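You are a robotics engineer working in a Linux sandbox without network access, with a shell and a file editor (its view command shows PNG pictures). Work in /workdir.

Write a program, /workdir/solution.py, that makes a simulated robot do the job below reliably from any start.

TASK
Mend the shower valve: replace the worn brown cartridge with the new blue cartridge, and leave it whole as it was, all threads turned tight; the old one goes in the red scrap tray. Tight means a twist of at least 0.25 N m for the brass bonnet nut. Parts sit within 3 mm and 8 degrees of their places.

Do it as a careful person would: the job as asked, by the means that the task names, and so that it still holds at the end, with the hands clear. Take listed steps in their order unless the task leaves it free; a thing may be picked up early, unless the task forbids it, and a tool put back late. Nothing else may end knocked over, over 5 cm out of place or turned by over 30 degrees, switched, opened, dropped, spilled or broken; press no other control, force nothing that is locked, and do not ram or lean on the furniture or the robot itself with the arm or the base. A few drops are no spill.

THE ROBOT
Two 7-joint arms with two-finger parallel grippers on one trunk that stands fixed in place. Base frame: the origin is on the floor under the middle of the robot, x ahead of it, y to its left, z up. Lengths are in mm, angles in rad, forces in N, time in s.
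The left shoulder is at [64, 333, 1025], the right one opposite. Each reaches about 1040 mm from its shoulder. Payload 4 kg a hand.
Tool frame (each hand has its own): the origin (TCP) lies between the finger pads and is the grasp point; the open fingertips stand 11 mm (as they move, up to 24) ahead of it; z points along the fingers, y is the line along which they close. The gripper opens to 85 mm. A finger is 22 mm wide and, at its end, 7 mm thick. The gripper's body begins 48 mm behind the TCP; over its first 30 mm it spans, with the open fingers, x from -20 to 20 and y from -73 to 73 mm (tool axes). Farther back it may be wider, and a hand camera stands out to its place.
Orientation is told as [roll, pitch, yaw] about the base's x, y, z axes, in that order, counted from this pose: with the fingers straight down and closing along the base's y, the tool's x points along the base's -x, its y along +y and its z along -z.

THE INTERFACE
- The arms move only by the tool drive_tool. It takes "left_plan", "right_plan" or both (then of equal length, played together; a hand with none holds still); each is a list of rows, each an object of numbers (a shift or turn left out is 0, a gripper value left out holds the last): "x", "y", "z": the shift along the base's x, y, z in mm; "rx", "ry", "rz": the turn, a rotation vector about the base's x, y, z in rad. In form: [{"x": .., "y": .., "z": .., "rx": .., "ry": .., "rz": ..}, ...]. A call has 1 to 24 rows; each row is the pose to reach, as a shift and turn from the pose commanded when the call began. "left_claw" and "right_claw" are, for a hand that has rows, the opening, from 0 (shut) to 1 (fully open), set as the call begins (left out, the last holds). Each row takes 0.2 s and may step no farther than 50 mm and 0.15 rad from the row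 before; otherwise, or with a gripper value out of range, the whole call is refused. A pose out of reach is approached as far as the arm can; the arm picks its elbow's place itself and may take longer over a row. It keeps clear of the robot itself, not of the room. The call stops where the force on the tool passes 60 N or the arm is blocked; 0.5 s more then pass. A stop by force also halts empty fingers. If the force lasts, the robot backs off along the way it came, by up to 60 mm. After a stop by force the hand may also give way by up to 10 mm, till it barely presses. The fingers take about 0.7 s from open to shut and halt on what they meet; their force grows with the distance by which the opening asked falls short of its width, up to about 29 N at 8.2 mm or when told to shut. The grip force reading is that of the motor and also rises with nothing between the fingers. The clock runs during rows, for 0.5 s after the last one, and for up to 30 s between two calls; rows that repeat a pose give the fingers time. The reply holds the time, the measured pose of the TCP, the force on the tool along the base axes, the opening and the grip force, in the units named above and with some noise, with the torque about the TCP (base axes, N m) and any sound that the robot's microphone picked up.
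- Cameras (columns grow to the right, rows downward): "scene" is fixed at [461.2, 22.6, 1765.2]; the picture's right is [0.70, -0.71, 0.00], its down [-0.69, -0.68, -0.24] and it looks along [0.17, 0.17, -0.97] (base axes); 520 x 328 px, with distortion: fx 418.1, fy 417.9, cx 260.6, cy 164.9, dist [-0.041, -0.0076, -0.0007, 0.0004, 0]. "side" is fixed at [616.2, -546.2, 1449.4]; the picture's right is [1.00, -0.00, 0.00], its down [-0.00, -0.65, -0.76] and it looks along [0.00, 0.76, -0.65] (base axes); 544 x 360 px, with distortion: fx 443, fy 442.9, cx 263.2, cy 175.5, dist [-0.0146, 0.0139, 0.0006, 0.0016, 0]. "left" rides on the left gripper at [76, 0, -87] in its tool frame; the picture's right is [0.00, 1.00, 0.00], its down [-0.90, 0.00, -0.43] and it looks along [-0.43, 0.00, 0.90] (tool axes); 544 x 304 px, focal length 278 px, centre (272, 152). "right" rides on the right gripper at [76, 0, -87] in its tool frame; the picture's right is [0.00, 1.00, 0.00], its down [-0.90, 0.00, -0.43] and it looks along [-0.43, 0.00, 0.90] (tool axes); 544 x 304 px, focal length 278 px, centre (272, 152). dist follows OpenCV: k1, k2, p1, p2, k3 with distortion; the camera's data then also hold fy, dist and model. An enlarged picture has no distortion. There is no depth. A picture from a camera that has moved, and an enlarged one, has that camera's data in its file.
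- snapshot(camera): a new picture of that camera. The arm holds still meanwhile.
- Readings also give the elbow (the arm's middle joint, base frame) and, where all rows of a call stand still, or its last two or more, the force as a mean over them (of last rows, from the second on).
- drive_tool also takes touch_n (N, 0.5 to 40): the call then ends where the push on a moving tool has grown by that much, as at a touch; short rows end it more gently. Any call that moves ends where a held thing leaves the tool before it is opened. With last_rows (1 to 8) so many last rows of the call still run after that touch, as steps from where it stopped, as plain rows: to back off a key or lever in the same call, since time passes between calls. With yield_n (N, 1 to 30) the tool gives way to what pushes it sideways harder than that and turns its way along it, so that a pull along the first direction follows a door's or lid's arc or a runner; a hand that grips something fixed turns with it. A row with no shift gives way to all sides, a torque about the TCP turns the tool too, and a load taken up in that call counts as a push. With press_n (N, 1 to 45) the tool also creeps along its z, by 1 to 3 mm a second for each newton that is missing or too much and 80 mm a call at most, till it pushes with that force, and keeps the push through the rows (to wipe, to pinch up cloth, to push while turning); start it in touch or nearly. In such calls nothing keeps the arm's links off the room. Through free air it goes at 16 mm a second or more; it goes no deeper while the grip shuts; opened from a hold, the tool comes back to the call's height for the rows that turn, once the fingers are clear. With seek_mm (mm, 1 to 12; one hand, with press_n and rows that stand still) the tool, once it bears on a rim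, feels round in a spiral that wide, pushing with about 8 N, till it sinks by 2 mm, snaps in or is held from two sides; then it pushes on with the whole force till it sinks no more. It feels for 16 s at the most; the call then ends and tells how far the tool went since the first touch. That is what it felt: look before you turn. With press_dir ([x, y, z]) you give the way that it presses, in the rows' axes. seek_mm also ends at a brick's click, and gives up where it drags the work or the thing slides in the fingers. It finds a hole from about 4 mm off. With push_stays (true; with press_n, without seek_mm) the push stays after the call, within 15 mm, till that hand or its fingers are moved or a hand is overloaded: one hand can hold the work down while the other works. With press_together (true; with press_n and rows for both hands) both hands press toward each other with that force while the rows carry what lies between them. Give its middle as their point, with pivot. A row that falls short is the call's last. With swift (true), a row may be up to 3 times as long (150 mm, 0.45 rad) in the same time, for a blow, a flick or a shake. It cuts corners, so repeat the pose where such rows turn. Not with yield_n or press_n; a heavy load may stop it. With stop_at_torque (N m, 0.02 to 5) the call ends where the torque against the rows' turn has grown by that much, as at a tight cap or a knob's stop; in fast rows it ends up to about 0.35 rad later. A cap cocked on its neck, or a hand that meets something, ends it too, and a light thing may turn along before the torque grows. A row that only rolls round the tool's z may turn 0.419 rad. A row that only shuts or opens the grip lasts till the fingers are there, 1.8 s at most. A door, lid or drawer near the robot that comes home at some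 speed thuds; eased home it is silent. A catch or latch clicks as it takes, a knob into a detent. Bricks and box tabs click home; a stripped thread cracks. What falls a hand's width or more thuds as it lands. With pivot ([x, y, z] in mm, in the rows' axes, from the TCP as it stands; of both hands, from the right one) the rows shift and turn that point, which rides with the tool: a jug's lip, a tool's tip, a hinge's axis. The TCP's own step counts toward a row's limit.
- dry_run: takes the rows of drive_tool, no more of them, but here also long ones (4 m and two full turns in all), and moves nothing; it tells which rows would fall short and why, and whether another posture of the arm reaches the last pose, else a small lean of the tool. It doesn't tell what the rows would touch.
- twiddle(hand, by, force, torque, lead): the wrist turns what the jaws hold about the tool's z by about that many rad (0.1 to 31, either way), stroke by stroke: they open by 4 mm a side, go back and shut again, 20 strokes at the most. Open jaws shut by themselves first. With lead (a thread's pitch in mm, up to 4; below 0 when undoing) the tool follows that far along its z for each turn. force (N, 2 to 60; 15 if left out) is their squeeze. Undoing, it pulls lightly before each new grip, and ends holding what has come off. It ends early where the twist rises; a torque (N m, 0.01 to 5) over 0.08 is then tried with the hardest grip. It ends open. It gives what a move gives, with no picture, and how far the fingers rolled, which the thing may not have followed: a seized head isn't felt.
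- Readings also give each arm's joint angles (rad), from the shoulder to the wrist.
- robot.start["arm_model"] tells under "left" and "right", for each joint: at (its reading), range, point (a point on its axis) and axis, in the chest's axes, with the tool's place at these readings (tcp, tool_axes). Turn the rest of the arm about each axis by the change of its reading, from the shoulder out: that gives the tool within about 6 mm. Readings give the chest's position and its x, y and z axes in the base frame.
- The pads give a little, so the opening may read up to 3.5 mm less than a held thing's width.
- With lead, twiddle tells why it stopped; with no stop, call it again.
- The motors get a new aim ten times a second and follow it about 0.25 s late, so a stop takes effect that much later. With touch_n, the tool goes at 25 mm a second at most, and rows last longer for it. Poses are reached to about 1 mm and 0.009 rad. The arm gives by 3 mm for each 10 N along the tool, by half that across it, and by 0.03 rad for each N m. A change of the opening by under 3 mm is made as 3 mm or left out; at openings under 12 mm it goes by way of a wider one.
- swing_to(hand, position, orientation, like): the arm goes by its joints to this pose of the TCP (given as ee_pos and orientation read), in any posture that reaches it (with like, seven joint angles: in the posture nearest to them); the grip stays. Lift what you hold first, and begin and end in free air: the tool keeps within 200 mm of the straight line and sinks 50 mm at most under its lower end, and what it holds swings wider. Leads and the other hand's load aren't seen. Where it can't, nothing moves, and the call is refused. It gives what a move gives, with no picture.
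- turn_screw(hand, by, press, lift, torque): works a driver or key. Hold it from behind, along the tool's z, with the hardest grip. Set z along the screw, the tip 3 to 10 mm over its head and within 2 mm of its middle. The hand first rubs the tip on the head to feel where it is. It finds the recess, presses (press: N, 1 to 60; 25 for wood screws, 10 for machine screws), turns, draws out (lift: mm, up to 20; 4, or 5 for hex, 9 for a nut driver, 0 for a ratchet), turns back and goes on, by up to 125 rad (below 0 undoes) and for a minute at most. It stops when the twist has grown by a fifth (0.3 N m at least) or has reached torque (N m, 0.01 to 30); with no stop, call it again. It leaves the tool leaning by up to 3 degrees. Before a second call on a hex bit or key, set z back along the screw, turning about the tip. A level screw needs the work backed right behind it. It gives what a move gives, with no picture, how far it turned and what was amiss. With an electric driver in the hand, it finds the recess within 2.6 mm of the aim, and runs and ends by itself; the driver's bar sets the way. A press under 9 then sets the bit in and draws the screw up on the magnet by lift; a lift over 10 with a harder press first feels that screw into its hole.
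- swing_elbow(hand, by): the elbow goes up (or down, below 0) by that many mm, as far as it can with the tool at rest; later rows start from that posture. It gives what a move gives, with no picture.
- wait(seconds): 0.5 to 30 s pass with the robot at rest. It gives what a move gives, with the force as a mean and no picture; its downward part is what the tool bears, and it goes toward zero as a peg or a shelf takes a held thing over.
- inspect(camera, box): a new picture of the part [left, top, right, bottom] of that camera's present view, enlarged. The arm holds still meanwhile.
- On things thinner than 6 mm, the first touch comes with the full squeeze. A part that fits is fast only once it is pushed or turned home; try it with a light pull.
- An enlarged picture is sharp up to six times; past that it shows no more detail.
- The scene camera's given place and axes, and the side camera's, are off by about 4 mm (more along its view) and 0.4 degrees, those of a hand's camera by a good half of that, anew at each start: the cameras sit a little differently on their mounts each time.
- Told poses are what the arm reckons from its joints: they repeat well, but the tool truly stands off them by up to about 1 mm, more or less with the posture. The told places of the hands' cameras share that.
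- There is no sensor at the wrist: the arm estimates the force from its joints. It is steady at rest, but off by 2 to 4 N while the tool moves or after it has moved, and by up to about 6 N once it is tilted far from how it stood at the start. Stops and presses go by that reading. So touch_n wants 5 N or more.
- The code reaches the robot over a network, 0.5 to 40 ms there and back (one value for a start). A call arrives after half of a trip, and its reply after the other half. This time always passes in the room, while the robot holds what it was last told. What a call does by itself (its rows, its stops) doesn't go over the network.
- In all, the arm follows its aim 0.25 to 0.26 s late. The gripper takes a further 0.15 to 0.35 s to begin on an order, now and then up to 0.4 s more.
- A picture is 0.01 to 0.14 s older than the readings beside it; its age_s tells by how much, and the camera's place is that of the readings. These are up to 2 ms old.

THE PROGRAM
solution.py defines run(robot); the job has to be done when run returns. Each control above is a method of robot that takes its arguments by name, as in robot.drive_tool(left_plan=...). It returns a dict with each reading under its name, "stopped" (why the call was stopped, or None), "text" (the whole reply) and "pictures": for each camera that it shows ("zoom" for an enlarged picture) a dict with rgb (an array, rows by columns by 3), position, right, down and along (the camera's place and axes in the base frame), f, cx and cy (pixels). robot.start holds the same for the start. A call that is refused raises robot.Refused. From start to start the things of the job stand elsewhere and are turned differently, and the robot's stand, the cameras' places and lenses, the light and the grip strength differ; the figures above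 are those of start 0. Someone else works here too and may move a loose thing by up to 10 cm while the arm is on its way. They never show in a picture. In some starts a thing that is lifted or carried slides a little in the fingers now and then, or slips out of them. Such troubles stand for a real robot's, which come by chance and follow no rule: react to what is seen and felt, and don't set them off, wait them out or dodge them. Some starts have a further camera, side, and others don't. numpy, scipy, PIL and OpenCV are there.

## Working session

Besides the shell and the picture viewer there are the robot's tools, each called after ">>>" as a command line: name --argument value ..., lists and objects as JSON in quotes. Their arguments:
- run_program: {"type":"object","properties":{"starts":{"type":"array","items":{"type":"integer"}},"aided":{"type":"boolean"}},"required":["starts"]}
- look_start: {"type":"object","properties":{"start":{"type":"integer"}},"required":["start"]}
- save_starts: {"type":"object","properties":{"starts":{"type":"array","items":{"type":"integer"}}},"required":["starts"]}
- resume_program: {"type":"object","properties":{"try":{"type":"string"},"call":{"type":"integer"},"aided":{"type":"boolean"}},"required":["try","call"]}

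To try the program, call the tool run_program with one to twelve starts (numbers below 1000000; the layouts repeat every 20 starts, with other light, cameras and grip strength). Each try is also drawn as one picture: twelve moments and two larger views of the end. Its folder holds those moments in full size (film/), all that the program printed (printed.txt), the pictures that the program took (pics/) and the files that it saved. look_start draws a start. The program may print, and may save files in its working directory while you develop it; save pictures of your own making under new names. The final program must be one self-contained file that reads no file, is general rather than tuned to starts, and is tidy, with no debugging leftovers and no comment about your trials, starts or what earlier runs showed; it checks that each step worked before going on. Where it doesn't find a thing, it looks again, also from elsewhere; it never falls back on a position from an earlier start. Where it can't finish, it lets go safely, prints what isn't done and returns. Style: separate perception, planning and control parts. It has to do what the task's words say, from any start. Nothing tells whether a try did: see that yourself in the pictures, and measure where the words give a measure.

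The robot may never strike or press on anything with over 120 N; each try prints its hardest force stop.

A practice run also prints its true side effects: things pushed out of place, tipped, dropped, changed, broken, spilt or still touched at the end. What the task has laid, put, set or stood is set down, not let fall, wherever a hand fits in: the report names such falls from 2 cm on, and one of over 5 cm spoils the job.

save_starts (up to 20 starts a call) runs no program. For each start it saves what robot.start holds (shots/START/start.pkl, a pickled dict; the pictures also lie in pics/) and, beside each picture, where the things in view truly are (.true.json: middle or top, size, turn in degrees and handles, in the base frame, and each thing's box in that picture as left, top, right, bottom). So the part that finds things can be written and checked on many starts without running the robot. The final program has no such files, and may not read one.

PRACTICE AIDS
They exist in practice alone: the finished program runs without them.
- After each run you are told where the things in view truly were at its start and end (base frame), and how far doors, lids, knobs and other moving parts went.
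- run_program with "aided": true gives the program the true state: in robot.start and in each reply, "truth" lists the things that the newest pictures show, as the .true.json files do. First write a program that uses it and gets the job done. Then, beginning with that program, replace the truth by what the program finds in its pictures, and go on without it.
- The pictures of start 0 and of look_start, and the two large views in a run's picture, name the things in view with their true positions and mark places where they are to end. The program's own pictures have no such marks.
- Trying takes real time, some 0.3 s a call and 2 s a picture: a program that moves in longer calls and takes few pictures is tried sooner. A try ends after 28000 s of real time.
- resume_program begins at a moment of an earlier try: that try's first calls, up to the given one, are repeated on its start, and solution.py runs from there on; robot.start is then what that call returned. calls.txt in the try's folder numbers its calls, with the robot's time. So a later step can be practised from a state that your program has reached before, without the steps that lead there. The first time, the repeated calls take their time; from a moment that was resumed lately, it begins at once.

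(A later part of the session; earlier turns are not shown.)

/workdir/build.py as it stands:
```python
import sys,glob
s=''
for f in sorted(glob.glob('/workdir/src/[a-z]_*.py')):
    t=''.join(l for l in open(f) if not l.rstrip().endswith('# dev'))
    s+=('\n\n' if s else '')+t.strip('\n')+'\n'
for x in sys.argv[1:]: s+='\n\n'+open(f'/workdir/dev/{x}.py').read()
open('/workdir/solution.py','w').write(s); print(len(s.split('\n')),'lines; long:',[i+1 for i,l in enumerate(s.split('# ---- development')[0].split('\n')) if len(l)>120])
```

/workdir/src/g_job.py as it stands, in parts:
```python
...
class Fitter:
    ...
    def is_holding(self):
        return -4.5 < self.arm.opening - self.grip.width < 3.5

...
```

```bash
cd /workdir; grep -E "^      c(4[3-7]|6[2-9]) " runs/030_start28/log.txt | sed 's/ q \[[^]]*\]//' | cut -c1-150
```

```text
      c44 t388 [0.4 48.8 -47.4]x11 touch_n=10 -> [596.4 288.0 766.1] [0.00 0.79 -1.57] F [1 -0 3] T 0.23 w 67.2 0.1 
      c45 t390 [0.0 0.0 0.0]x1 claw=0 -> [596.7 288.2 766.4] [-0.01 0.79 -1.58] F [0 -1 4] T 0.24 w 42.4 39.5 
      c46 t392 [0.0 0.0 14.5]x4  -> [596.1 287.9 780.9] [-0.00 0.79 -1.58] F [0 0 2] T 0.1 w 39.2 36.0 
      c47 t393 [0.0 0.0 0.0]x1 claw=0.6 -> [596.1 287.9 780.9] [-0.00 0.79 -1.58] F [0 0 2] T 0.09 w 51.2 0.0 
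      c62 t425 [0.4 48.0 -49.1]x11 touch_n=10 -> [596.1 286.3 765.6] [0.00 0.78 -1.58] F [-0 1 3] T 0.22 w 67.2 0.1 
      c63 t426 [0.0 0.0 0.0]x1 claw=0 -> [596.1 286.4 766.0] [0.00 0.78 -1.58] F [-0 1 2] T 0.18 w 42.8 39.1 
      c64 t428 [0.0 0.0 14.6]x4  -> [595.7 286.5 780.2] [0.00 0.78 -1.58] F [-1 -0 1] T -0.07 w 42.8 40.0 
      c66 t435 [-54.5 36.3 27.2]x20  -> [541.4 323.3 807.4] [-0.92 -0.46 2.48] F [-2 1 1] T -0.22 w 42.8 39.2 
      c67 t437 [-26.1 16.7 15.7]x10  -> [515.4 339.0 822.8] [0.00 -1.07 1.06] F [0 1 1] T -0.02 w 42.8 39.5 
      c69 t441 [-0.5 1.3 -3.5]x2 touch_n=8 -> [514.7 341.3 819.8] [0.02 -1.06 1.03] F [-1 0 1] T 0.02 w 42.8 39.2 
```

```bash
cd /workdir; sed -i 's/return -4.5 < self.arm.opening - self.grip.width < 3.5/return -5.5 < self.arm.opening - self.grip.width < 3.5/' src/g_job.py; python3 build.py wrap drop
```

```text
1804 lines; long: []
```

>>> run_program --starts '[21,25,22,24,26,29,33,30]' --aided true

```text
start 21: the program ran to its end; ended at 699 s after 350 calls; force stops 0; side effects: shower worn was dropped, not set down; picture: runs/031_start21/film.png
truly, at the start (base frame, mm): new blue cartridge middle [658.0, 234.0, 783.0], turned 172.0 degrees; chrome sleeve middle [545.0, 110.0, 833.0], turned -90.0 degrees; round trim plate middle [545.0, 110.0, 824.0], turned -90.0 degrees; lever handle middle [515.0, 110.0, 872.0], turned -90.0 degrees; shower scrap top [488.0, -77.0, 744.0], turned -110.0 degrees; red scrap tray middle [488.0, -77.0, 754.0], turned -110.0 degrees; yellow patch cord middle [435.0, -361.0, 743.0]
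truly, at the end (base frame, mm): new blue cartridge middle [658.0, 234.0, 783.0], turned 172.0 degrees; chrome sleeve middle [659.0, 53.0, 763.0], turned -154.0 degrees; round trim plate middle [580.0, 322.0, 750.0], turned -102.0 degrees; lever handle middle [641.0, -53.0, 755.0], turned 3.0 degrees; brass bonnet nut middle [367.0, 250.0, 754.0], turned 68.0 degrees; shower scrap top [488.0, -77.0, 744.0], turned -110.0 degrees; valve leaflet middle [808.0, 118.0, 873.0], turned -86.0 degrees; red scrap tray middle [488.0, -77.0, 754.0], turned -110.0 degrees; yellow plug middle [411.0, -483.0, 746.0], turned -180.0 degrees; yellow patch cord middle [435.0, -361.0, 743.0]; yellow plug middle [459.0, -483.0, 746.0], turned 180.0 degrees
With the trim plate: dropped.
With the sleeve: dropped.
With the bonnet nut: dropped.
With the old cartridge: dropped.
Stopped: the old cartridge was not found. Not done: put the old cartridge in the tray; fit the new cartridge; fit the bonnet nut; fit the sleeve; fit the trim plate; fit the handle.

start 25: the program ran to its end; ended at 580 s after 296 calls; force stops 0; side effects: shower sleeve on the floor; picture: runs/031_start25/film.png
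truly, at the start (base frame, mm): new blue cartridge middle [664.0, 235.0, 783.0], turned 142.0 degrees; chrome sleeve middle [545.0, 160.0, 833.0], turned -90.0 degrees; round trim plate middle [545.0, 160.0, 824.0], turned -90.0 degrees; lever handle middle [515.0, 160.0, 872.0], turned -90.0 degrees; shower scrap top [593.0, -83.0, 744.0], turned -113.0 degrees; red scrap tray middle [593.0, -83.0, 754.0], turned -113.0 degrees; yellow patch cord middle [435.0, -311.0, 743.0]; red patch cord middle [530.0, -311.0, 743.0]
truly, at the end (base frame, mm): new blue cartridge middle [664.0, 235.0, 783.0], turned 142.0 degrees; chrome sleeve middle [280.0, -56.0, 27.0], turned 67.0 degrees; round trim plate middle [586.0, 334.0, 750.0], turned -53.0 degrees; lever handle middle [685.0, 33.0, 755.0], turned 91.0 degrees; brass bonnet nut middle [545.0, 160.0, 832.0], turned -90.0 degrees; worn brown cartridge middle [543.0, 160.0, 837.0], turned -90.0 degrees; shower scrap top [592.0, -89.0, 744.0], turned -113.0 degrees; valve leaflet middle [860.0, 140.0, 873.0], turned -76.0 degrees; yellow plug middle [411.0, -433.0, 746.0], turned -180.0 degrees; red scrap tray middle [592.0, -89.0, 754.0], turned -113.0 degrees; yellow plug middle [459.0, -433.0, 746.0], turned 180.0 degrees; yellow patch cord middle [435.0, -311.0, 743.0]
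With the handle: dropped.
With the trim plate: dropped.
With the sleeve: dropped.
With the sleeve: the hand did not get through (it fell short).
Stopped: the sleeve was not found. Not done: take off the sleeve; take off the bonnet nut; put the old cartridge in the tray; fit the new cartridge; fit the bonnet nut; fit the sleeve; fit the trim plate; fit the handle.

start 22: the program ran to its end; ended at 960 s after 443 calls; force stops 0; side effects: none; picture: runs/031_start22/film.png
truly, at the start (base frame, mm): new blue cartridge middle [770.0, 185.0, 783.0], turned -131.0 degrees; chrome sleeve middle [645.0, 160.0, 833.0], turned -90.0 degrees; round trim plate middle [645.0, 160.0, 824.0], turned -90.0 degrees; lever handle middle [615.0, 160.0, 872.0], turned -90.0 degrees; shower scrap top [620.0, -45.0, 744.0], turned -84.0 degrees; red scrap tray middle [620.0, -45.0, 754.0], turned -84.0 degrees; yellow patch cord middle [535.0, -311.0, 743.0]
truly, at the end (base frame, mm): new blue cartridge middle [643.0, 160.0, 837.0], turned -91.0 degrees; chrome sleeve middle [645.0, 160.0, 833.0], turned 90.0 degrees; round trim plate middle [645.0, 160.0, 824.0], turned -90.0 degrees; lever handle middle [615.0, 160.0, 872.0], turned -89.0 degrees; worn brown cartridge middle [614.0, -74.0, 787.0], turned -122.0 degrees; shower scrap top [620.0, -45.0, 744.0], turned -84.0 degrees; red scrap tray middle [620.0, -45.0, 754.0], turned -84.0 degrees; valve leaflet middle [921.0, 165.0, 873.0], turned -95.0 degrees
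With the sleeve: dropped.
With the old cartridge: dropped.
The valve is mended.

start 24: the program ran to its end; ended at 1004 s after 489 calls; force stops 0; side effects: none; picture: runs/031_start24/film.png
truly, at the start (base frame, mm): new blue cartridge middle [618.0, 253.0, 783.0], turned 171.0 degrees; chrome sleeve middle [495.0, 160.0, 833.0], turned -90.0 degrees; round trim plate middle [495.0, 160.0, 824.0], turned -90.0 degrees; lever handle middle [465.0, 160.0, 872.0], turned -90.0 degrees; shower scrap top [576.0, -43.0, 744.0], turned -80.0 degrees
truly, at the end (base frame, mm): new blue cartridge middle [494.0, 160.0, 837.0], turned -90.0 degrees; chrome sleeve middle [495.0, 159.0, 833.0], turned -89.0 degrees; round trim plate middle [496.0, 160.0, 824.0], turned -90.0 degrees; lever handle middle [466.0, 160.0, 872.0], turned -90.0 degrees; worn brown cartridge middle [577.0, -40.0, 787.0], turned -126.0 degrees; shower scrap top [576.0, -43.0, 744.0], turned -80.0 degrees; red scrap tray middle [576.0, -43.0, 754.0], turned -80.0 degrees; valve leaflet middle [783.0, 46.0, 873.0], turned -84.0 degrees; yellow plug middle [361.0, -433.0, 746.0], turned -180.0 degrees; yellow plug middle [409.0, -433.0, 746.0], turned 180.0 degrees; yellow patch cord middle [385.0, -311.0, 743.0]; red plug middle [456.0, -433.0, 746.0], turned -180.0 degrees
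With the sleeve: dropped.
With the old cartridge: dropped.
With the new cartridge: dropped.
With the handle: the part slipped out of the fingers.
The valve is mended.

start 26: the program ran to its end; ended at 1549 s after 747 calls; force stops 0; side effects: none; picture: runs/031_start26/film.png
truly, at the start (base frame, mm): new blue cartridge middle [504.0, 342.0, 783.0], turned -63.0 degrees; chrome sleeve middle [445.0, 210.0, 833.0], turned -90.0 degrees; round trim plate middle [445.0, 210.0, 824.0], turned -90.0 degrees; lever handle middle [415.0, 210.0, 872.0], turned -90.0 degrees; shower scrap top [467.0, -33.0, 744.0], turned -72.0 degrees; red scrap tray middle [467.0, -33.0, 754.0], turned -72.0 degrees
truly, at the end (base frame, mm): new blue cartridge middle [443.0, 210.0, 837.0], turned -90.0 degrees; chrome sleeve middle [445.0, 211.0, 833.0], turned -91.0 degrees; round trim plate middle [446.0, 211.0, 824.0], turned -90.0 degrees; lever handle middle [416.0, 210.0, 872.0], turned -90.0 degrees; worn brown cartridge middle [465.0, -56.0, 756.0], turned 149.0 degrees; shower scrap top [468.0, -38.0, 744.0], turned -72.0 degrees; red scrap tray middle [468.0, -38.0, 754.0], turned -72.0 degrees; valve leaflet middle [746.0, 214.0, 873.0], turned -73.0 degrees; yellow plug middle [311.0, -383.0, 746.0], turned -180.0 degrees; yellow plug middle [359.0, -383.0, 746.0], turned 180.0 degrees; red plug middle [406.0, -383.0, 746.0], turned -180.0 degrees; red plug middle [454.0, -383.0, 746.0], turned 180.0 degrees; yellow patch cord middle [335.0, -261.0, 743.0]
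With the sleeve: dropped.
With the bonnet nut: dropped.
With the bonnet nut: it lies too awkwardly in the hand.
With the old cartridge: dropped.
With the new cartridge: dropped.
With the new cartridge: the hand did not get through (stopped in row 1 (left hand): the arm was blocked (upper arm on something outside); the commanded pose is now the measured one).
With the handle: the part slipped out of the fingers.
With the handle: it did not come to rest where it should.
With the handle: the hand did not get through (it fell short).
With the handle: the hand did not get through (it fell short).
The valve is mended.

start 29: the program ran to its end; ended at 1112 s after 521 calls; force stops 0; side effects: none; picture: runs/031_start29/film.png
truly, at the start (base frame, mm): new blue cartridge middle [603.0, 329.0, 783.0], turned -40.0 degrees; chrome sleeve middle [495.0, 110.0, 833.0], turned -90.0 degrees; round trim plate middle [495.0, 110.0, 824.0], turned -90.0 degrees; lever handle middle [465.0, 110.0, 872.0], turned -90.0 degrees; shower scrap top [515.0, -136.0, 744.0], turned -70.0 degrees; red scrap tray middle [515.0, -136.0, 754.0], turned -70.0 degrees; valve leaflet middle [737.0, 78.0, 873.0], turned -93.0 degrees; red patch cord middle [480.0, -361.0, 743.0]; yellow patch cord middle [385.0, -361.0, 743.0]
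truly, at the end (base frame, mm): new blue cartridge middle [494.0, 110.0, 837.0], turned -90.0 degrees; chrome sleeve middle [495.0, 110.0, 833.0], turned -85.0 degrees; round trim plate middle [494.0, 111.0, 824.0], turned -94.0 degrees; lever handle middle [466.0, 110.0, 872.0], turned -89.0 degrees; worn brown cartridge middle [519.0, -113.0, 787.0], turned -123.0 degrees; shower scrap top [515.0, -136.0, 744.0], turned -69.0 degrees; valve leaflet middle [737.0, 78.0, 873.0], turned -93.0 degrees; red scrap tray middle [515.0, -136.0, 754.0], turned -69.0 degrees; yellow plug middle [361.0, -483.0, 746.0], turned -180.0 degrees; yellow patch cord middle [385.0, -361.0, 743.0]; yellow plug middle [409.0, -483.0, 746.0], turned 180.0 degrees; red plug middle [456.0, -483.0, 746.0], turned -180.0 degrees; red patch cord middle [480.0, -361.0, 743.0]
With the handle: dropped.
With the handle: it lies too awkwardly in the hand.
With the handle: the camera does not show how it lies in the hand.
With the trim plate: dropped.
With the sleeve: dropped.
With the old cartridge: dropped.
The valve is mended.

start 33: the program ran to its end; ended at 1498 s after 712 calls; force stops 0; side effects: none; picture: runs/031_start33/film.png
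truly, at the start (base frame, mm): new blue cartridge middle [591.0, 295.0, 783.0], turned -83.0 degrees; chrome sleeve middle [545.0, 110.0, 833.0], turned -90.0 degrees; round trim plate middle [545.0, 110.0, 824.0], turned -90.0 degrees; lever handle middle [515.0, 110.0, 872.0], turned -90.0 degrees; shower scrap top [632.0, -112.0, 744.0], turned -106.0 degrees; red scrap tray middle [632.0, -112.0, 754.0], turned -106.0 degrees
truly, at the end (base frame, mm): new blue cartridge middle [544.0, 110.0, 837.0], turned -90.0 degrees; chrome sleeve middle [546.0, 110.0, 833.0], turned 17.0 degrees; round trim plate middle [546.0, 110.0, 824.0], turned -36.0 degrees; lever handle middle [516.0, 110.0, 872.0], turned -90.0 degrees; worn brown cartridge middle [640.0, -114.0, 787.0], turned -121.0 degrees; shower scrap top [635.0, -112.0, 744.0], turned -105.0 degrees; red scrap tray middle [635.0, -112.0, 754.0], turned -105.0 degrees; valve leaflet middle [841.0, 133.0, 873.0], turned -83.0 degrees; yellow plug middle [411.0, -483.0, 746.0], turned -180.0 degrees; yellow patch cord middle [435.0, -361.0, 743.0]; yellow plug middle [459.0, -483.0, 746.0], turned 180.0 degrees
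With the handle: dropped.
With the trim plate: dropped.
With the sleeve: dropped.
With the bonnet nut: dropped.
With the bonnet nut: the part slipped out of the fingers.
With the new cartridge: dropped.
With the new cartridge: the hand did not get through (it fell short).
With the new cartridge: the hand did not get through (it fell short).
With the new cartridge: the hand did not get through (it fell short).
With the new cartridge: the hand did not get through (it fell short).
The valve is mended.

start 30: the program ran to its end; ended at 1236 s after 637 calls; force stops 0; side effects: none; picture: runs/031_start30/film.png
truly, at the start (base frame, mm): new blue cartridge middle [438.0, 102.0, 783.0], turned -58.0 degrees; chrome sleeve middle [545.0, 110.0, 833.0], turned -90.0 degrees; round trim plate middle [545.0, 110.0, 824.0], turned -90.0 degrees; lever handle middle [515.0, 110.0, 872.0], turned -90.0 degrees; shower scrap top [576.0, -128.0, 744.0], turned -102.0 degrees; red scrap tray middle [576.0, -128.0, 754.0], turned -102.0 degrees
truly, at the end (base frame, mm): new blue cartridge middle [670.0, 140.0, 753.0], turned -1.0 degrees; chrome sleeve middle [485.0, 274.0, 763.0], turned -62.0 degrees; round trim plate middle [617.0, 291.0, 750.0], turned -62.0 degrees; lever handle middle [663.0, -18.0, 755.0], turned 55.0 degrees; brass bonnet nut middle [455.0, -63.0, 754.0], turned -106.0 degrees; worn brown cartridge middle [579.0, -130.0, 787.0], turned -120.0 degrees; shower scrap top [576.0, -128.0, 744.0], turned -102.0 degrees; valve leaflet middle [853.0, 6.0, 873.0], turned -79.0 degrees; red scrap tray middle [576.0, -128.0, 754.0], turned -102.0 degrees; yellow plug middle [411.0, -483.0, 746.0], turned -180.0 degrees; yellow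 patch cord middle [435.0, -361.0, 743.0]; yellow plug middle [459.0, -483.0, 746.0], turned 180.0 degrees
With the handle: dropped.
With the handle: the hand did not get through (it fell short).
With the handle: the part slipped out of the fingers.
With the trim plate: dropped.
With the sleeve: dropped.
With the bonnet nut: dropped.
With the bonnet nut: the hand did not get through (stopped in row 2 (left hand): the arm was blocked; the commanded pose is now the measured one).
With the new cartridge: dropped.
With the new cartridge: the part slipped out of the fingers.
Stopped: the new cartridge could not be brought to its place. Not done: fit the new cartridge; fit the bonnet nut; fit the sleeve; fit the trim plate; fit the handle.
```

```bash
cd /workdir; python3 build.py; python3 dev/story.py '031_*' | sed -E 's/( [LTN][0-9]+\([^)]*ERR[0-9]{3}[^)]*\)){4,}/ ...lost/' | cut -c1-500
```

```text
1705 lines; long: []
## 031_start21
trim plate c65: DROP[562 215 910] N28(.14 t1 ERR38 T17) L32(.36 t2 ERR13 T17) T32(.92 t17) N34(.89 t17) N39(.90 t0)
sleeve c116: DROP[648 68 834] N45(.74 t0)
bonnet nut c142: DROP[523 148 920] N53(.07 t0 ERR152 T0) L57(.81 t0) N59(.81 t0)
old cartridge c238: DROP[545 109 945] ...lost detourNone drag N75(.06 t143 ERR749 T90) L79(.38 t89 ERR688 T90) N81(.15 t88 ERR687 T90) T79(.29 t52 ERR749 T90) L83(.21 t89 ERR693 T90) T83(.36 t160 ERR757 T90) L85(.20 t91 ERR698 T90) T85(.25 t57 ERR706 T90) L87(.06 t2 ERR726 T90) T87(.29 t144 ERR752 T90) L91(.34 t5 ERR734 T90) T91(.41 t148 ERR732 T90) N93(.24 t148 ERR735 T90) L95(.29 t83 ERR735 T90) T95(.29 t142 ERR745 T90) L97(.22 t86 ERR745 T90) T97(.25 t124 ERR740 T90) L99(.66 t0 ERR722 T90) T9
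PRINT Stopped: the old cartridge was not found. Not done: put the old cartridge in the tray; fit the new cartr
END 350 699.4
## 031_start22
sleeve c85: DROP[730 222 847] N35(.02 t1 ERR48 T95) L39(.28 t93) T39(.35 t75 ERR5 T95) L41(.19 t89 ERR111 T95) T41(.23 t18 ERR161 T95) L43(.77 t95) N45(.69 t95) detour N50(.21 t90 ERR4 T96) L54(.75 t96) N56(.70 t96) detour N61(.76 t0)
old cartridge c261: DROP[622 -45 864] N74(.21 t20 ERR16 T0) L78(.65 t0) N80(.63 t0)
END 443 959.7
## 031_start24
sleeve c90: DROP[554 124 894] N35(.64 t0) N42(.55 t0)
old cartridge c221: DROP[573 -30 866] N55(.63 t0)
new cartridge c249: DROP[569 213 867] N63(.68 t0) N70(.72 t0)
handle c395: !the part slipped out of the fingers. N97(.03 t3 ERR210 T90) L101(.62 t89) N103(.58 t89) detour N110(.42 t0 ERR8 T0) L114(.68 t1) N116(.68 t1) N121(.69 t1)
END 489 1003.5
## 031_start25
handle c45: DROP[659 78 817] N21(.27 t3) L25(.67 t89) N27(.71 t90) detour N32(.66 t8 ERR4 T17) N39(.78 t1)
trim plate c126: DROP[582 279 884] N45(.49 t19 ERR17 T0) L49(.88 t0) N51(.87 t0)
sleeve c161: DROP[501 33 872] N57(.00 t19 ERR116 T96) L61(.65 t94) N63(.73 t96) detour N68(.49 t93) L72(.69 t96) N74(.67 t96) !the hand did not get through (it fell short). ...lost
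PRINT Stopped: the sleeve was not found. Not done: take off the sleeve; take off the bonnet nut; put the old c
END 296 580.2
## 031_start26
sleeve c89: DROP[582 -4 802] N35(.81 t0)
bonnet nut c114: DROP[446 210 943] N43(.10 t17 ERR61 T10) L47(.47 t88 ERR72 T10) T47(.31 t53 ERR63 T10) L49(.43 t94 ERR415 T10) T49(.42 t107 ERR419 T10) L51(.41 t90 ERR74 T10) T51(.76 t9) N53(.71 t9) !it lies too awkwardly in the hand. N58(.81 t0)
old cartridge c245: DROP[453 139 910] N66(.16 t0 ERR36 T90) L70(.45 t81 ERR37 T90) N72(.21 t81 ERR38 T90) T70(.36 t87) L74(.44 t89 ERR4 T90) N76(.47 t89) detourNone drag N78(.38 t90) detourNone drag N82(.41 t89) N92(.08 t1 ERR28 T90) L96(.72 t89) N98(.73 t88)
new cartridge c361: DROP[479 283 904] N104(.12 t0 ERR91 T90) L108(.58 t89 ERR4 T90) N110(.60 t89 ERR3 T90) detourNone drag N112(.61 t90 ERR4 T90) detour N119(.59 t90 ERR3 T90) detour detour detour detour detour !the hand did not get through (stopped in row 1 (left hand): the arm wa N130(.62 t89) detour N137(.63 t89) detour N144(.59 t88 ERR3 T90) N151(.74 t1)
handle c649: !the part slipped out of the fingers. N179(.08 t0 ERR137 T90) L183(.66 t88) N185(.72 t90) detour !it did not come to rest where it should. !the hand did not get through (it fell short). !the hand did not get through (it fell short). N191(.70 t9 ERR5 T17) N198(.79 t1)
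END 747 1548.9
## 031_start29
handle c44: DROP[558 229 842] N21(.11 t1 ERR33 T30) L25(.45 t5 ERR14 T30) T25(.82 t30) N27(.85 t29) !it lies too awkwardly in the hand. !the camera does not show how it lies in the hand. N37(.78 t0)
trim plate c112: DROP[475 257 845] N45(.58 t1)
sleeve c137: DROP[559 10 818] N53(.11 t1 ERR20 T96) L57(.73 t95) N59(.63 t95) detour N64(.22 t90 ERR5 T96) L68(.44 t91) T68(.42 t91 ERR4 T96) L70(.31 t92) T70(.30 t121 ERR83 T96) L72(.28 t87 ERR5 T96) T72(.44 t101 ERR3 T96) L74(.68 t96) N76(.57 t96) N81(.78 t0)
old cartridge c323: DROP[513 -105 865] N94(.21 t1 ERR28 T0) L98(.68 t0) N100(.70 t0)
END 521 1111.5
## 031_start30
handle c43: DROP[526 183 913] N21(.08 t20 ERR105 T90) L25(.66 t88) N27(.66 t89) detour !the hand did not get through (it fell short). N34(.19 t3 ERR6 T90) L38(.75 t89) N40(.62 t90) detour N46(.38 t0 ERR8 T17) L50(.75 t14) N52(.75 t16) !the part slipped out of the fingers. N56(.14 t14 ERR32 T0) L60(.68 t0) N62(.72 t0)
trim plate c182: DROP[613 280 828] N68(.91 t0)
sleeve c207: DROP[478 266 796] N76(.74 t0)
bonnet nut c231: DROP[543 109 941] ...lost L100(.77 t91) N102(.66 t91) detour !the hand did not get through (stopped in row 2 (left hand): the arm wa N107(.20 t90 ERR10 T90) L111(.74 t90) N113(.74 t89) detour N118(.88 t0)
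new cartridge c424: DROP[461 104 905] N132(.01 t21 ERR117 T90) L136(.63 t91 ERR4 T90) N138(.65 t90) detourNone drag N140(.62 t90) detourNone drag N144(.68 t90) detour N151(.63 t89) detour N158(.68 t89) detour N165(.63 t89) detour N172(.63 t89) detour N179(.66 t90) detour !the part slipped out of the fingers. N185(.08 t84 ERR68 T90) L189(.53 t89 ERR3 T90) N191(.58 t89) detour N196(.58 t90)
PRINT Stopped: the new cartridge could not be brought to its place. Not done: fit the new cartridge; fit the b
END 637 1236.0
## 031_start33
handle c41: DROP[543 146 919] N21(.11 t0 ERR223 T17) L25(.81 t16) N27(.82 t16) N32(.83 t0)
trim plate c93: DROP[516 16 921] N38(.03 t1 ERR192 T0) L42(.77 t1 ERR4 T0) N44(.86 t0)
sleeve c125: DROP[556 121 953] ...lost L67(.66 t95) N69(.69 t96) detour N74(.84 t0)
bonnet nut c209: DROP[579 150 905] N80(.07 t1 ERR115 T0) L84(.89 t179 ERR141 T0) N86(.85 t179 ERR140 T0) detour !the part slipped out of the fingers. N90(.86 t179) detour N97(.85 t179) detour N104(.76 t89) detour N111(.86 t0)
new cartridge c407: DROP[555 144 938] N126(.23 t1 ERR331 T90) L130(.61 t88) N132(.60 t88) detourNone drag N134(.09 t89 ERR27 T90) L138(.61 t89) N140(.61 t89) detourNone drag N142(.18 t88 ERR16 T90) L146(.70 t89) N148(.68 t88) detourNone drag N150(.26 t87 ERR5 T90) !the hand did not get through (it fell short). !the hand did not get through (it fell short). L157(.71 t89) !the hand did not get through (it fell short). !the hand did not get through (it fell short). N159(.70 t89) detour N166(.80 t0)
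END 712 1497.7
```

```bash
cd /workdir; for f in runs/031_*/log.txt; do echo "# ${f:5:11}"; grep -B1 "did not get through" $f | grep "^      c" | sed 's/stopped in row/row/; s/(left hand)//; s/; the commanded.*measured one//; s/ F \[.*\] T \S* w \S* \S*//' | cut -c7-330; done
```

```text
# 031_start21
# 031_start22
# 031_start24
# 031_start25
c230 t434 [17.0 -0.1 18.0]x20  -> [462.8 -13.0 804.4] [-1.12 -0.44 0.83] q [1.8 1.8 1.3 2.5 -3.1 1.3 -2.7] 
# 031_start26
c462 t926 [48.9 -137.6 87.2]x20  -> [494.8 370.8 784.8] [0.01 -0.80 -0.56] q [-0.6 0.8 -0.0 2.4 -2.1 0.8 0.1] row 1 : the arm was blocked (upper arm on something outside)
c702 t1481 [35.9 6.5 27.8]x20 claw=1 -> [528.5 64.5 836.9] [-1.14 -0.24 1.57] q [1.8 1.4 1.2 2.2 -3.1 0.3 -2.9] 
c705 t1483 [39.0 6.9 -3.9]x20 claw=1 -> [527.6 64.3 841.2] [-1.14 -0.24 1.57] q [1.8 1.4 1.2 2.2 -3.0 0.3 -2.9] 
# 031_start29
# 031_start30
c91 t182 [-28.9 5.4 0.3]x19  -> [530.6 310.0 804.3] [0.82 0.00 -1.53] q [0.4 0.8 0.4 2.5 -3.1 1.0 1.2] 
c364 t704 [28.8 -29.3 47.2]x17 claw=1 -> [640.8 207.5 801.7] [-0.01 -1.03 -1.06] q [0.1 1.1 0.5 1.8 -1.8 1.4 -0.5] row 2 : the arm was blocked
# 031_start33
c508 t1008 [-50.6 7.5 -30.5]x20 claw=1 -> [626.9 383.6 877.3] [0.26 0.03 -1.67] q [0.6 1.0 1.3 1.6 -1.2 1.1 -0.5] 
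c511 t1014 [-104.2 -340.3 213.6]x13 claw=1 -> [506.8 52.5 1133.5] [0.01 0.38 -3.14] q [1.5 0.6 1.5 1.3 -0.6 1.4 -0.1] 
c523 t1042 [24.9 0.1 5.7]x20 claw=1 -> [597.2 396.4 855.8] [0.34 0.24 -1.98] q [0.7 0.9 1.3 1.9 -1.4 0.9 0.1] 
c526 t1049 [38.4 11.9 -32.2]x18 claw=1 -> [620.6 412.6 864.0] [-0.22 0.10 2.11] q [0.4 0.8 1.0 1.6 -0.9 0.9 1.9] 
```

```bash
cd /workdir; awk '/> move.*new/,0' runs/031_start30/log.txt | grep -E "detour|placing|fit_near|PRINT" | sed 's/ | err.*//; s/new cartridge//' | cut -c1-110 | sed -n '5,32p'; awk '/> move.*new/,/> move.*nut/' runs/031_start26/log.txt | grep -E "detour|placing|fit_near|fit_slid|PRINT" | sed 's/ | err.*//; s/new cartridge//' | cut -c1-110 | sed -n '6,36p'
```

```text
  = detour None 4.7s
  = fit_near  v[140, 141] s0.62 [428.4 168.6 752.0] yaw 15.0 tilt 90.7
  = detour None 4.7s
  = fit_near  v[144, 145] s0.68 [417.2 129.2 752.0] yaw 15.0 tilt 90.5
  = detour w24 z[0.26 0.97 -0.00] y[-0.97 0.26 0.00] at[-5 -20 13] cost2.2 4.4s
  = placing ('[674 26 752]', 0, 90)
  = fit_near  v[151, 152] s0.63 [681.5 25.5 751.0] yaw -0.5 tilt 89.2
  = detour w24 z[0.26 0.97 -0.00] y[-0.97 0.26 0.00] at[-5 -20 13] cost2.2 4.3s
  = placing ('[706 118 752]', 60, 90)
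  = fit_near  v[158, 159] s0.68 [706.1 116.4 750.3] yaw 59.8 tilt 89.5
  = detour w9 z[0.00 1.00 -0.00] y[-1.00 0.00 0.00] at[-0 -20 70] cost0.3 4.7s
  = placing ('[674 26 752]', 0, 90)
  = fit_near  v[165, 166] s0.63 [684.7 25.6 750.8] yaw 0.7 tilt 89.0
  = detour w24 z[0.26 0.97 -0.00] y[-0.97 0.26 0.00] at[-5 -20 13] cost2.2 4.5s
  = placing ('[674 26 752]', 0, 90)
  = fit_near  v[172, 173] s0.63 [678.0 25.0 750.7] yaw -0.5 tilt 89.0
  = detour w24 z[0.26 0.97 -0.00] y[-0.97 0.26 0.00] at[-5 -20 13] cost2.2 4.8s
  = placing ('[712 46 752]', 60, 90)
  = fit_near  v[179, 180] s0.66 [713.4 45.2 751.1] yaw 59.2 tilt 90.6
  = detour w9 z[0.00 1.00 -0.00] y[-1.00 0.00 0.00] at[-0 -20 70] cost0.3 4.7s
  = placing ('[469 398 752]', -120, 90)
PRINT With the : the part slipped out of the fingers.
  = fit_near  v[185, 186] s0.08 [585.5 317.4 769.0] yaw 176.3 tilt 84.4
  = fit_near  v[191, 192] s0.58 [654.3 194.2 751.4] yaw 71.3 tilt 89.5
  = detour w24 z[0.00 1.00 -0.00] y[-1.00 0.00 0.00] at[-0 -20 13] cost2.2 4.4s
  = placing ('[668 98 752]', 0, 90)
  = fit_near  v[196, 197] s0.58 [668.7 96.6 751.3] yaw -1.9 tilt 90.0
PRINT Stopped: the  could not be brought to its place. Not done: fit the new cartridge; fit the bonnet nut; fi
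  = detour None 5.7s
  = fit_near  v[112, 113] s0.61 [544.5 333.4 753.4] yaw 6.6 tilt 90.7
  = detour w24 z[0.00 -1.00 -0.00] y[1.00 0.00 0.00] at[-0 20 13] cost2.2 5.4s
  = fit_slid  v[116] s0.66 [544.8 333.5 753.4] yaw 5.8 tilt 90.7
  = placing ('[568 334 754]', -120, 90)
  = fit_near  v[119, 120] s0.59 [568.5 334.1 754.4] yaw 60.1 tilt 90.3
  = detour w9 z[-0.00 0.71 -0.71] y[1.00 0.00 0.00] at[0 -14 84] cost0.3 6.0s
  = fit_slid  v[123] s0.45 [547.3 345.9 754.4] yaw 59.7 tilt 90.3
  = detour w9 z[-0.00 1.00 -0.00] y[1.00 0.00 0.00] at[0 -20 70] cost0.3 6.0s
  = fit_slid  v[124] s0.61 [565.7 335.4 754.4] yaw 59.6 tilt 90.3
  = detour w9 z[-0.00 0.71 -0.71] y[1.00 0.00 0.00] at[0 -14 84] cost0.3 6.0s
  = fit_slid  v[125] s0.47 [546.0 347.2 754.4] yaw 60.4 tilt 90.3
  = detour w9 z[-0.00 1.00 -0.00] y[1.00 0.00 0.00] at[0 -20 70] cost0.3 6.4s
  = fit_slid  v[126] s0.60 [566.0 335.4 754.4] yaw 59.6 tilt 90.3
  = detour w9 z[-0.00 0.71 -0.71] y[1.00 0.00 0.00] at[0 -14 84] cost0.3 5.8s
  = fit_slid  v[127] s0.47 [564.5 336.1 754.4] yaw 59.5 tilt 90.3
  = placing ('[586 151 742]', -30, 0)
PRINT With the : the hand did not get through (stopped in row 1 (left hand): the arm was blocked (upper arm on
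  = placing ('[566 330 754]', 58, 91)
  = fit_near  v[130, 131] s0.62 [574.1 333.9 753.4] yaw 58.1 tilt 89.3
  = detour w9 z[-0.00 1.00 -0.00] y[1.00 0.00 0.00] at[0 -20 70] cost0.3 5.7s
  = fit_slid  v[134] s0.68 [573.7 333.8 753.4] yaw 56.6 tilt 89.3
  = placing ('[585 107 754]', 0, 90)
  = fit_near  v[137, 138] s0.63 [593.0 104.8 753.7] yaw -1.4 tilt 89.5
  = detour w9 z[-0.00 1.00 -0.00] y[1.00 0.00 0.00] at[0 -20 70] cost0.3 5.6s
  = fit_slid  v[141] s0.67 [593.1 104.9 753.7] yaw -1.4 tilt 89.5
  = placing ('[585 107 754]', 0, 90)
  = fit_near  v[144, 145] s0.59 [593.2 107.7 753.6] yaw -0.3 tilt 88.9
  = fit_slid  v[148] s0.65 [592.5 109.7 753.6] yaw -1.9 tilt 88.9
  = placing ('[446 209 796]', 180, 0)
  = fit_near  v[151, 152] s0.74 [445.2 209.4 796.2] yaw -177.4 tilt 1.4
```

```bash
cd /workdir && python3 build.py && wc -l solution.py src/*.py && ls runs | tail -5
```

```text
1705 lines; long: []
  1704 solution.py
   187 src/a_geometry.py
   132 src/b_parts.py
   237 src/c_perception.py
   227 src/d_bench.py
   301 src/e_plan.py
   143 src/f_control.py
   471 src/g_job.py
  3402 total
031_start25
031_start26
031_start29
031_start30
031_start33
```

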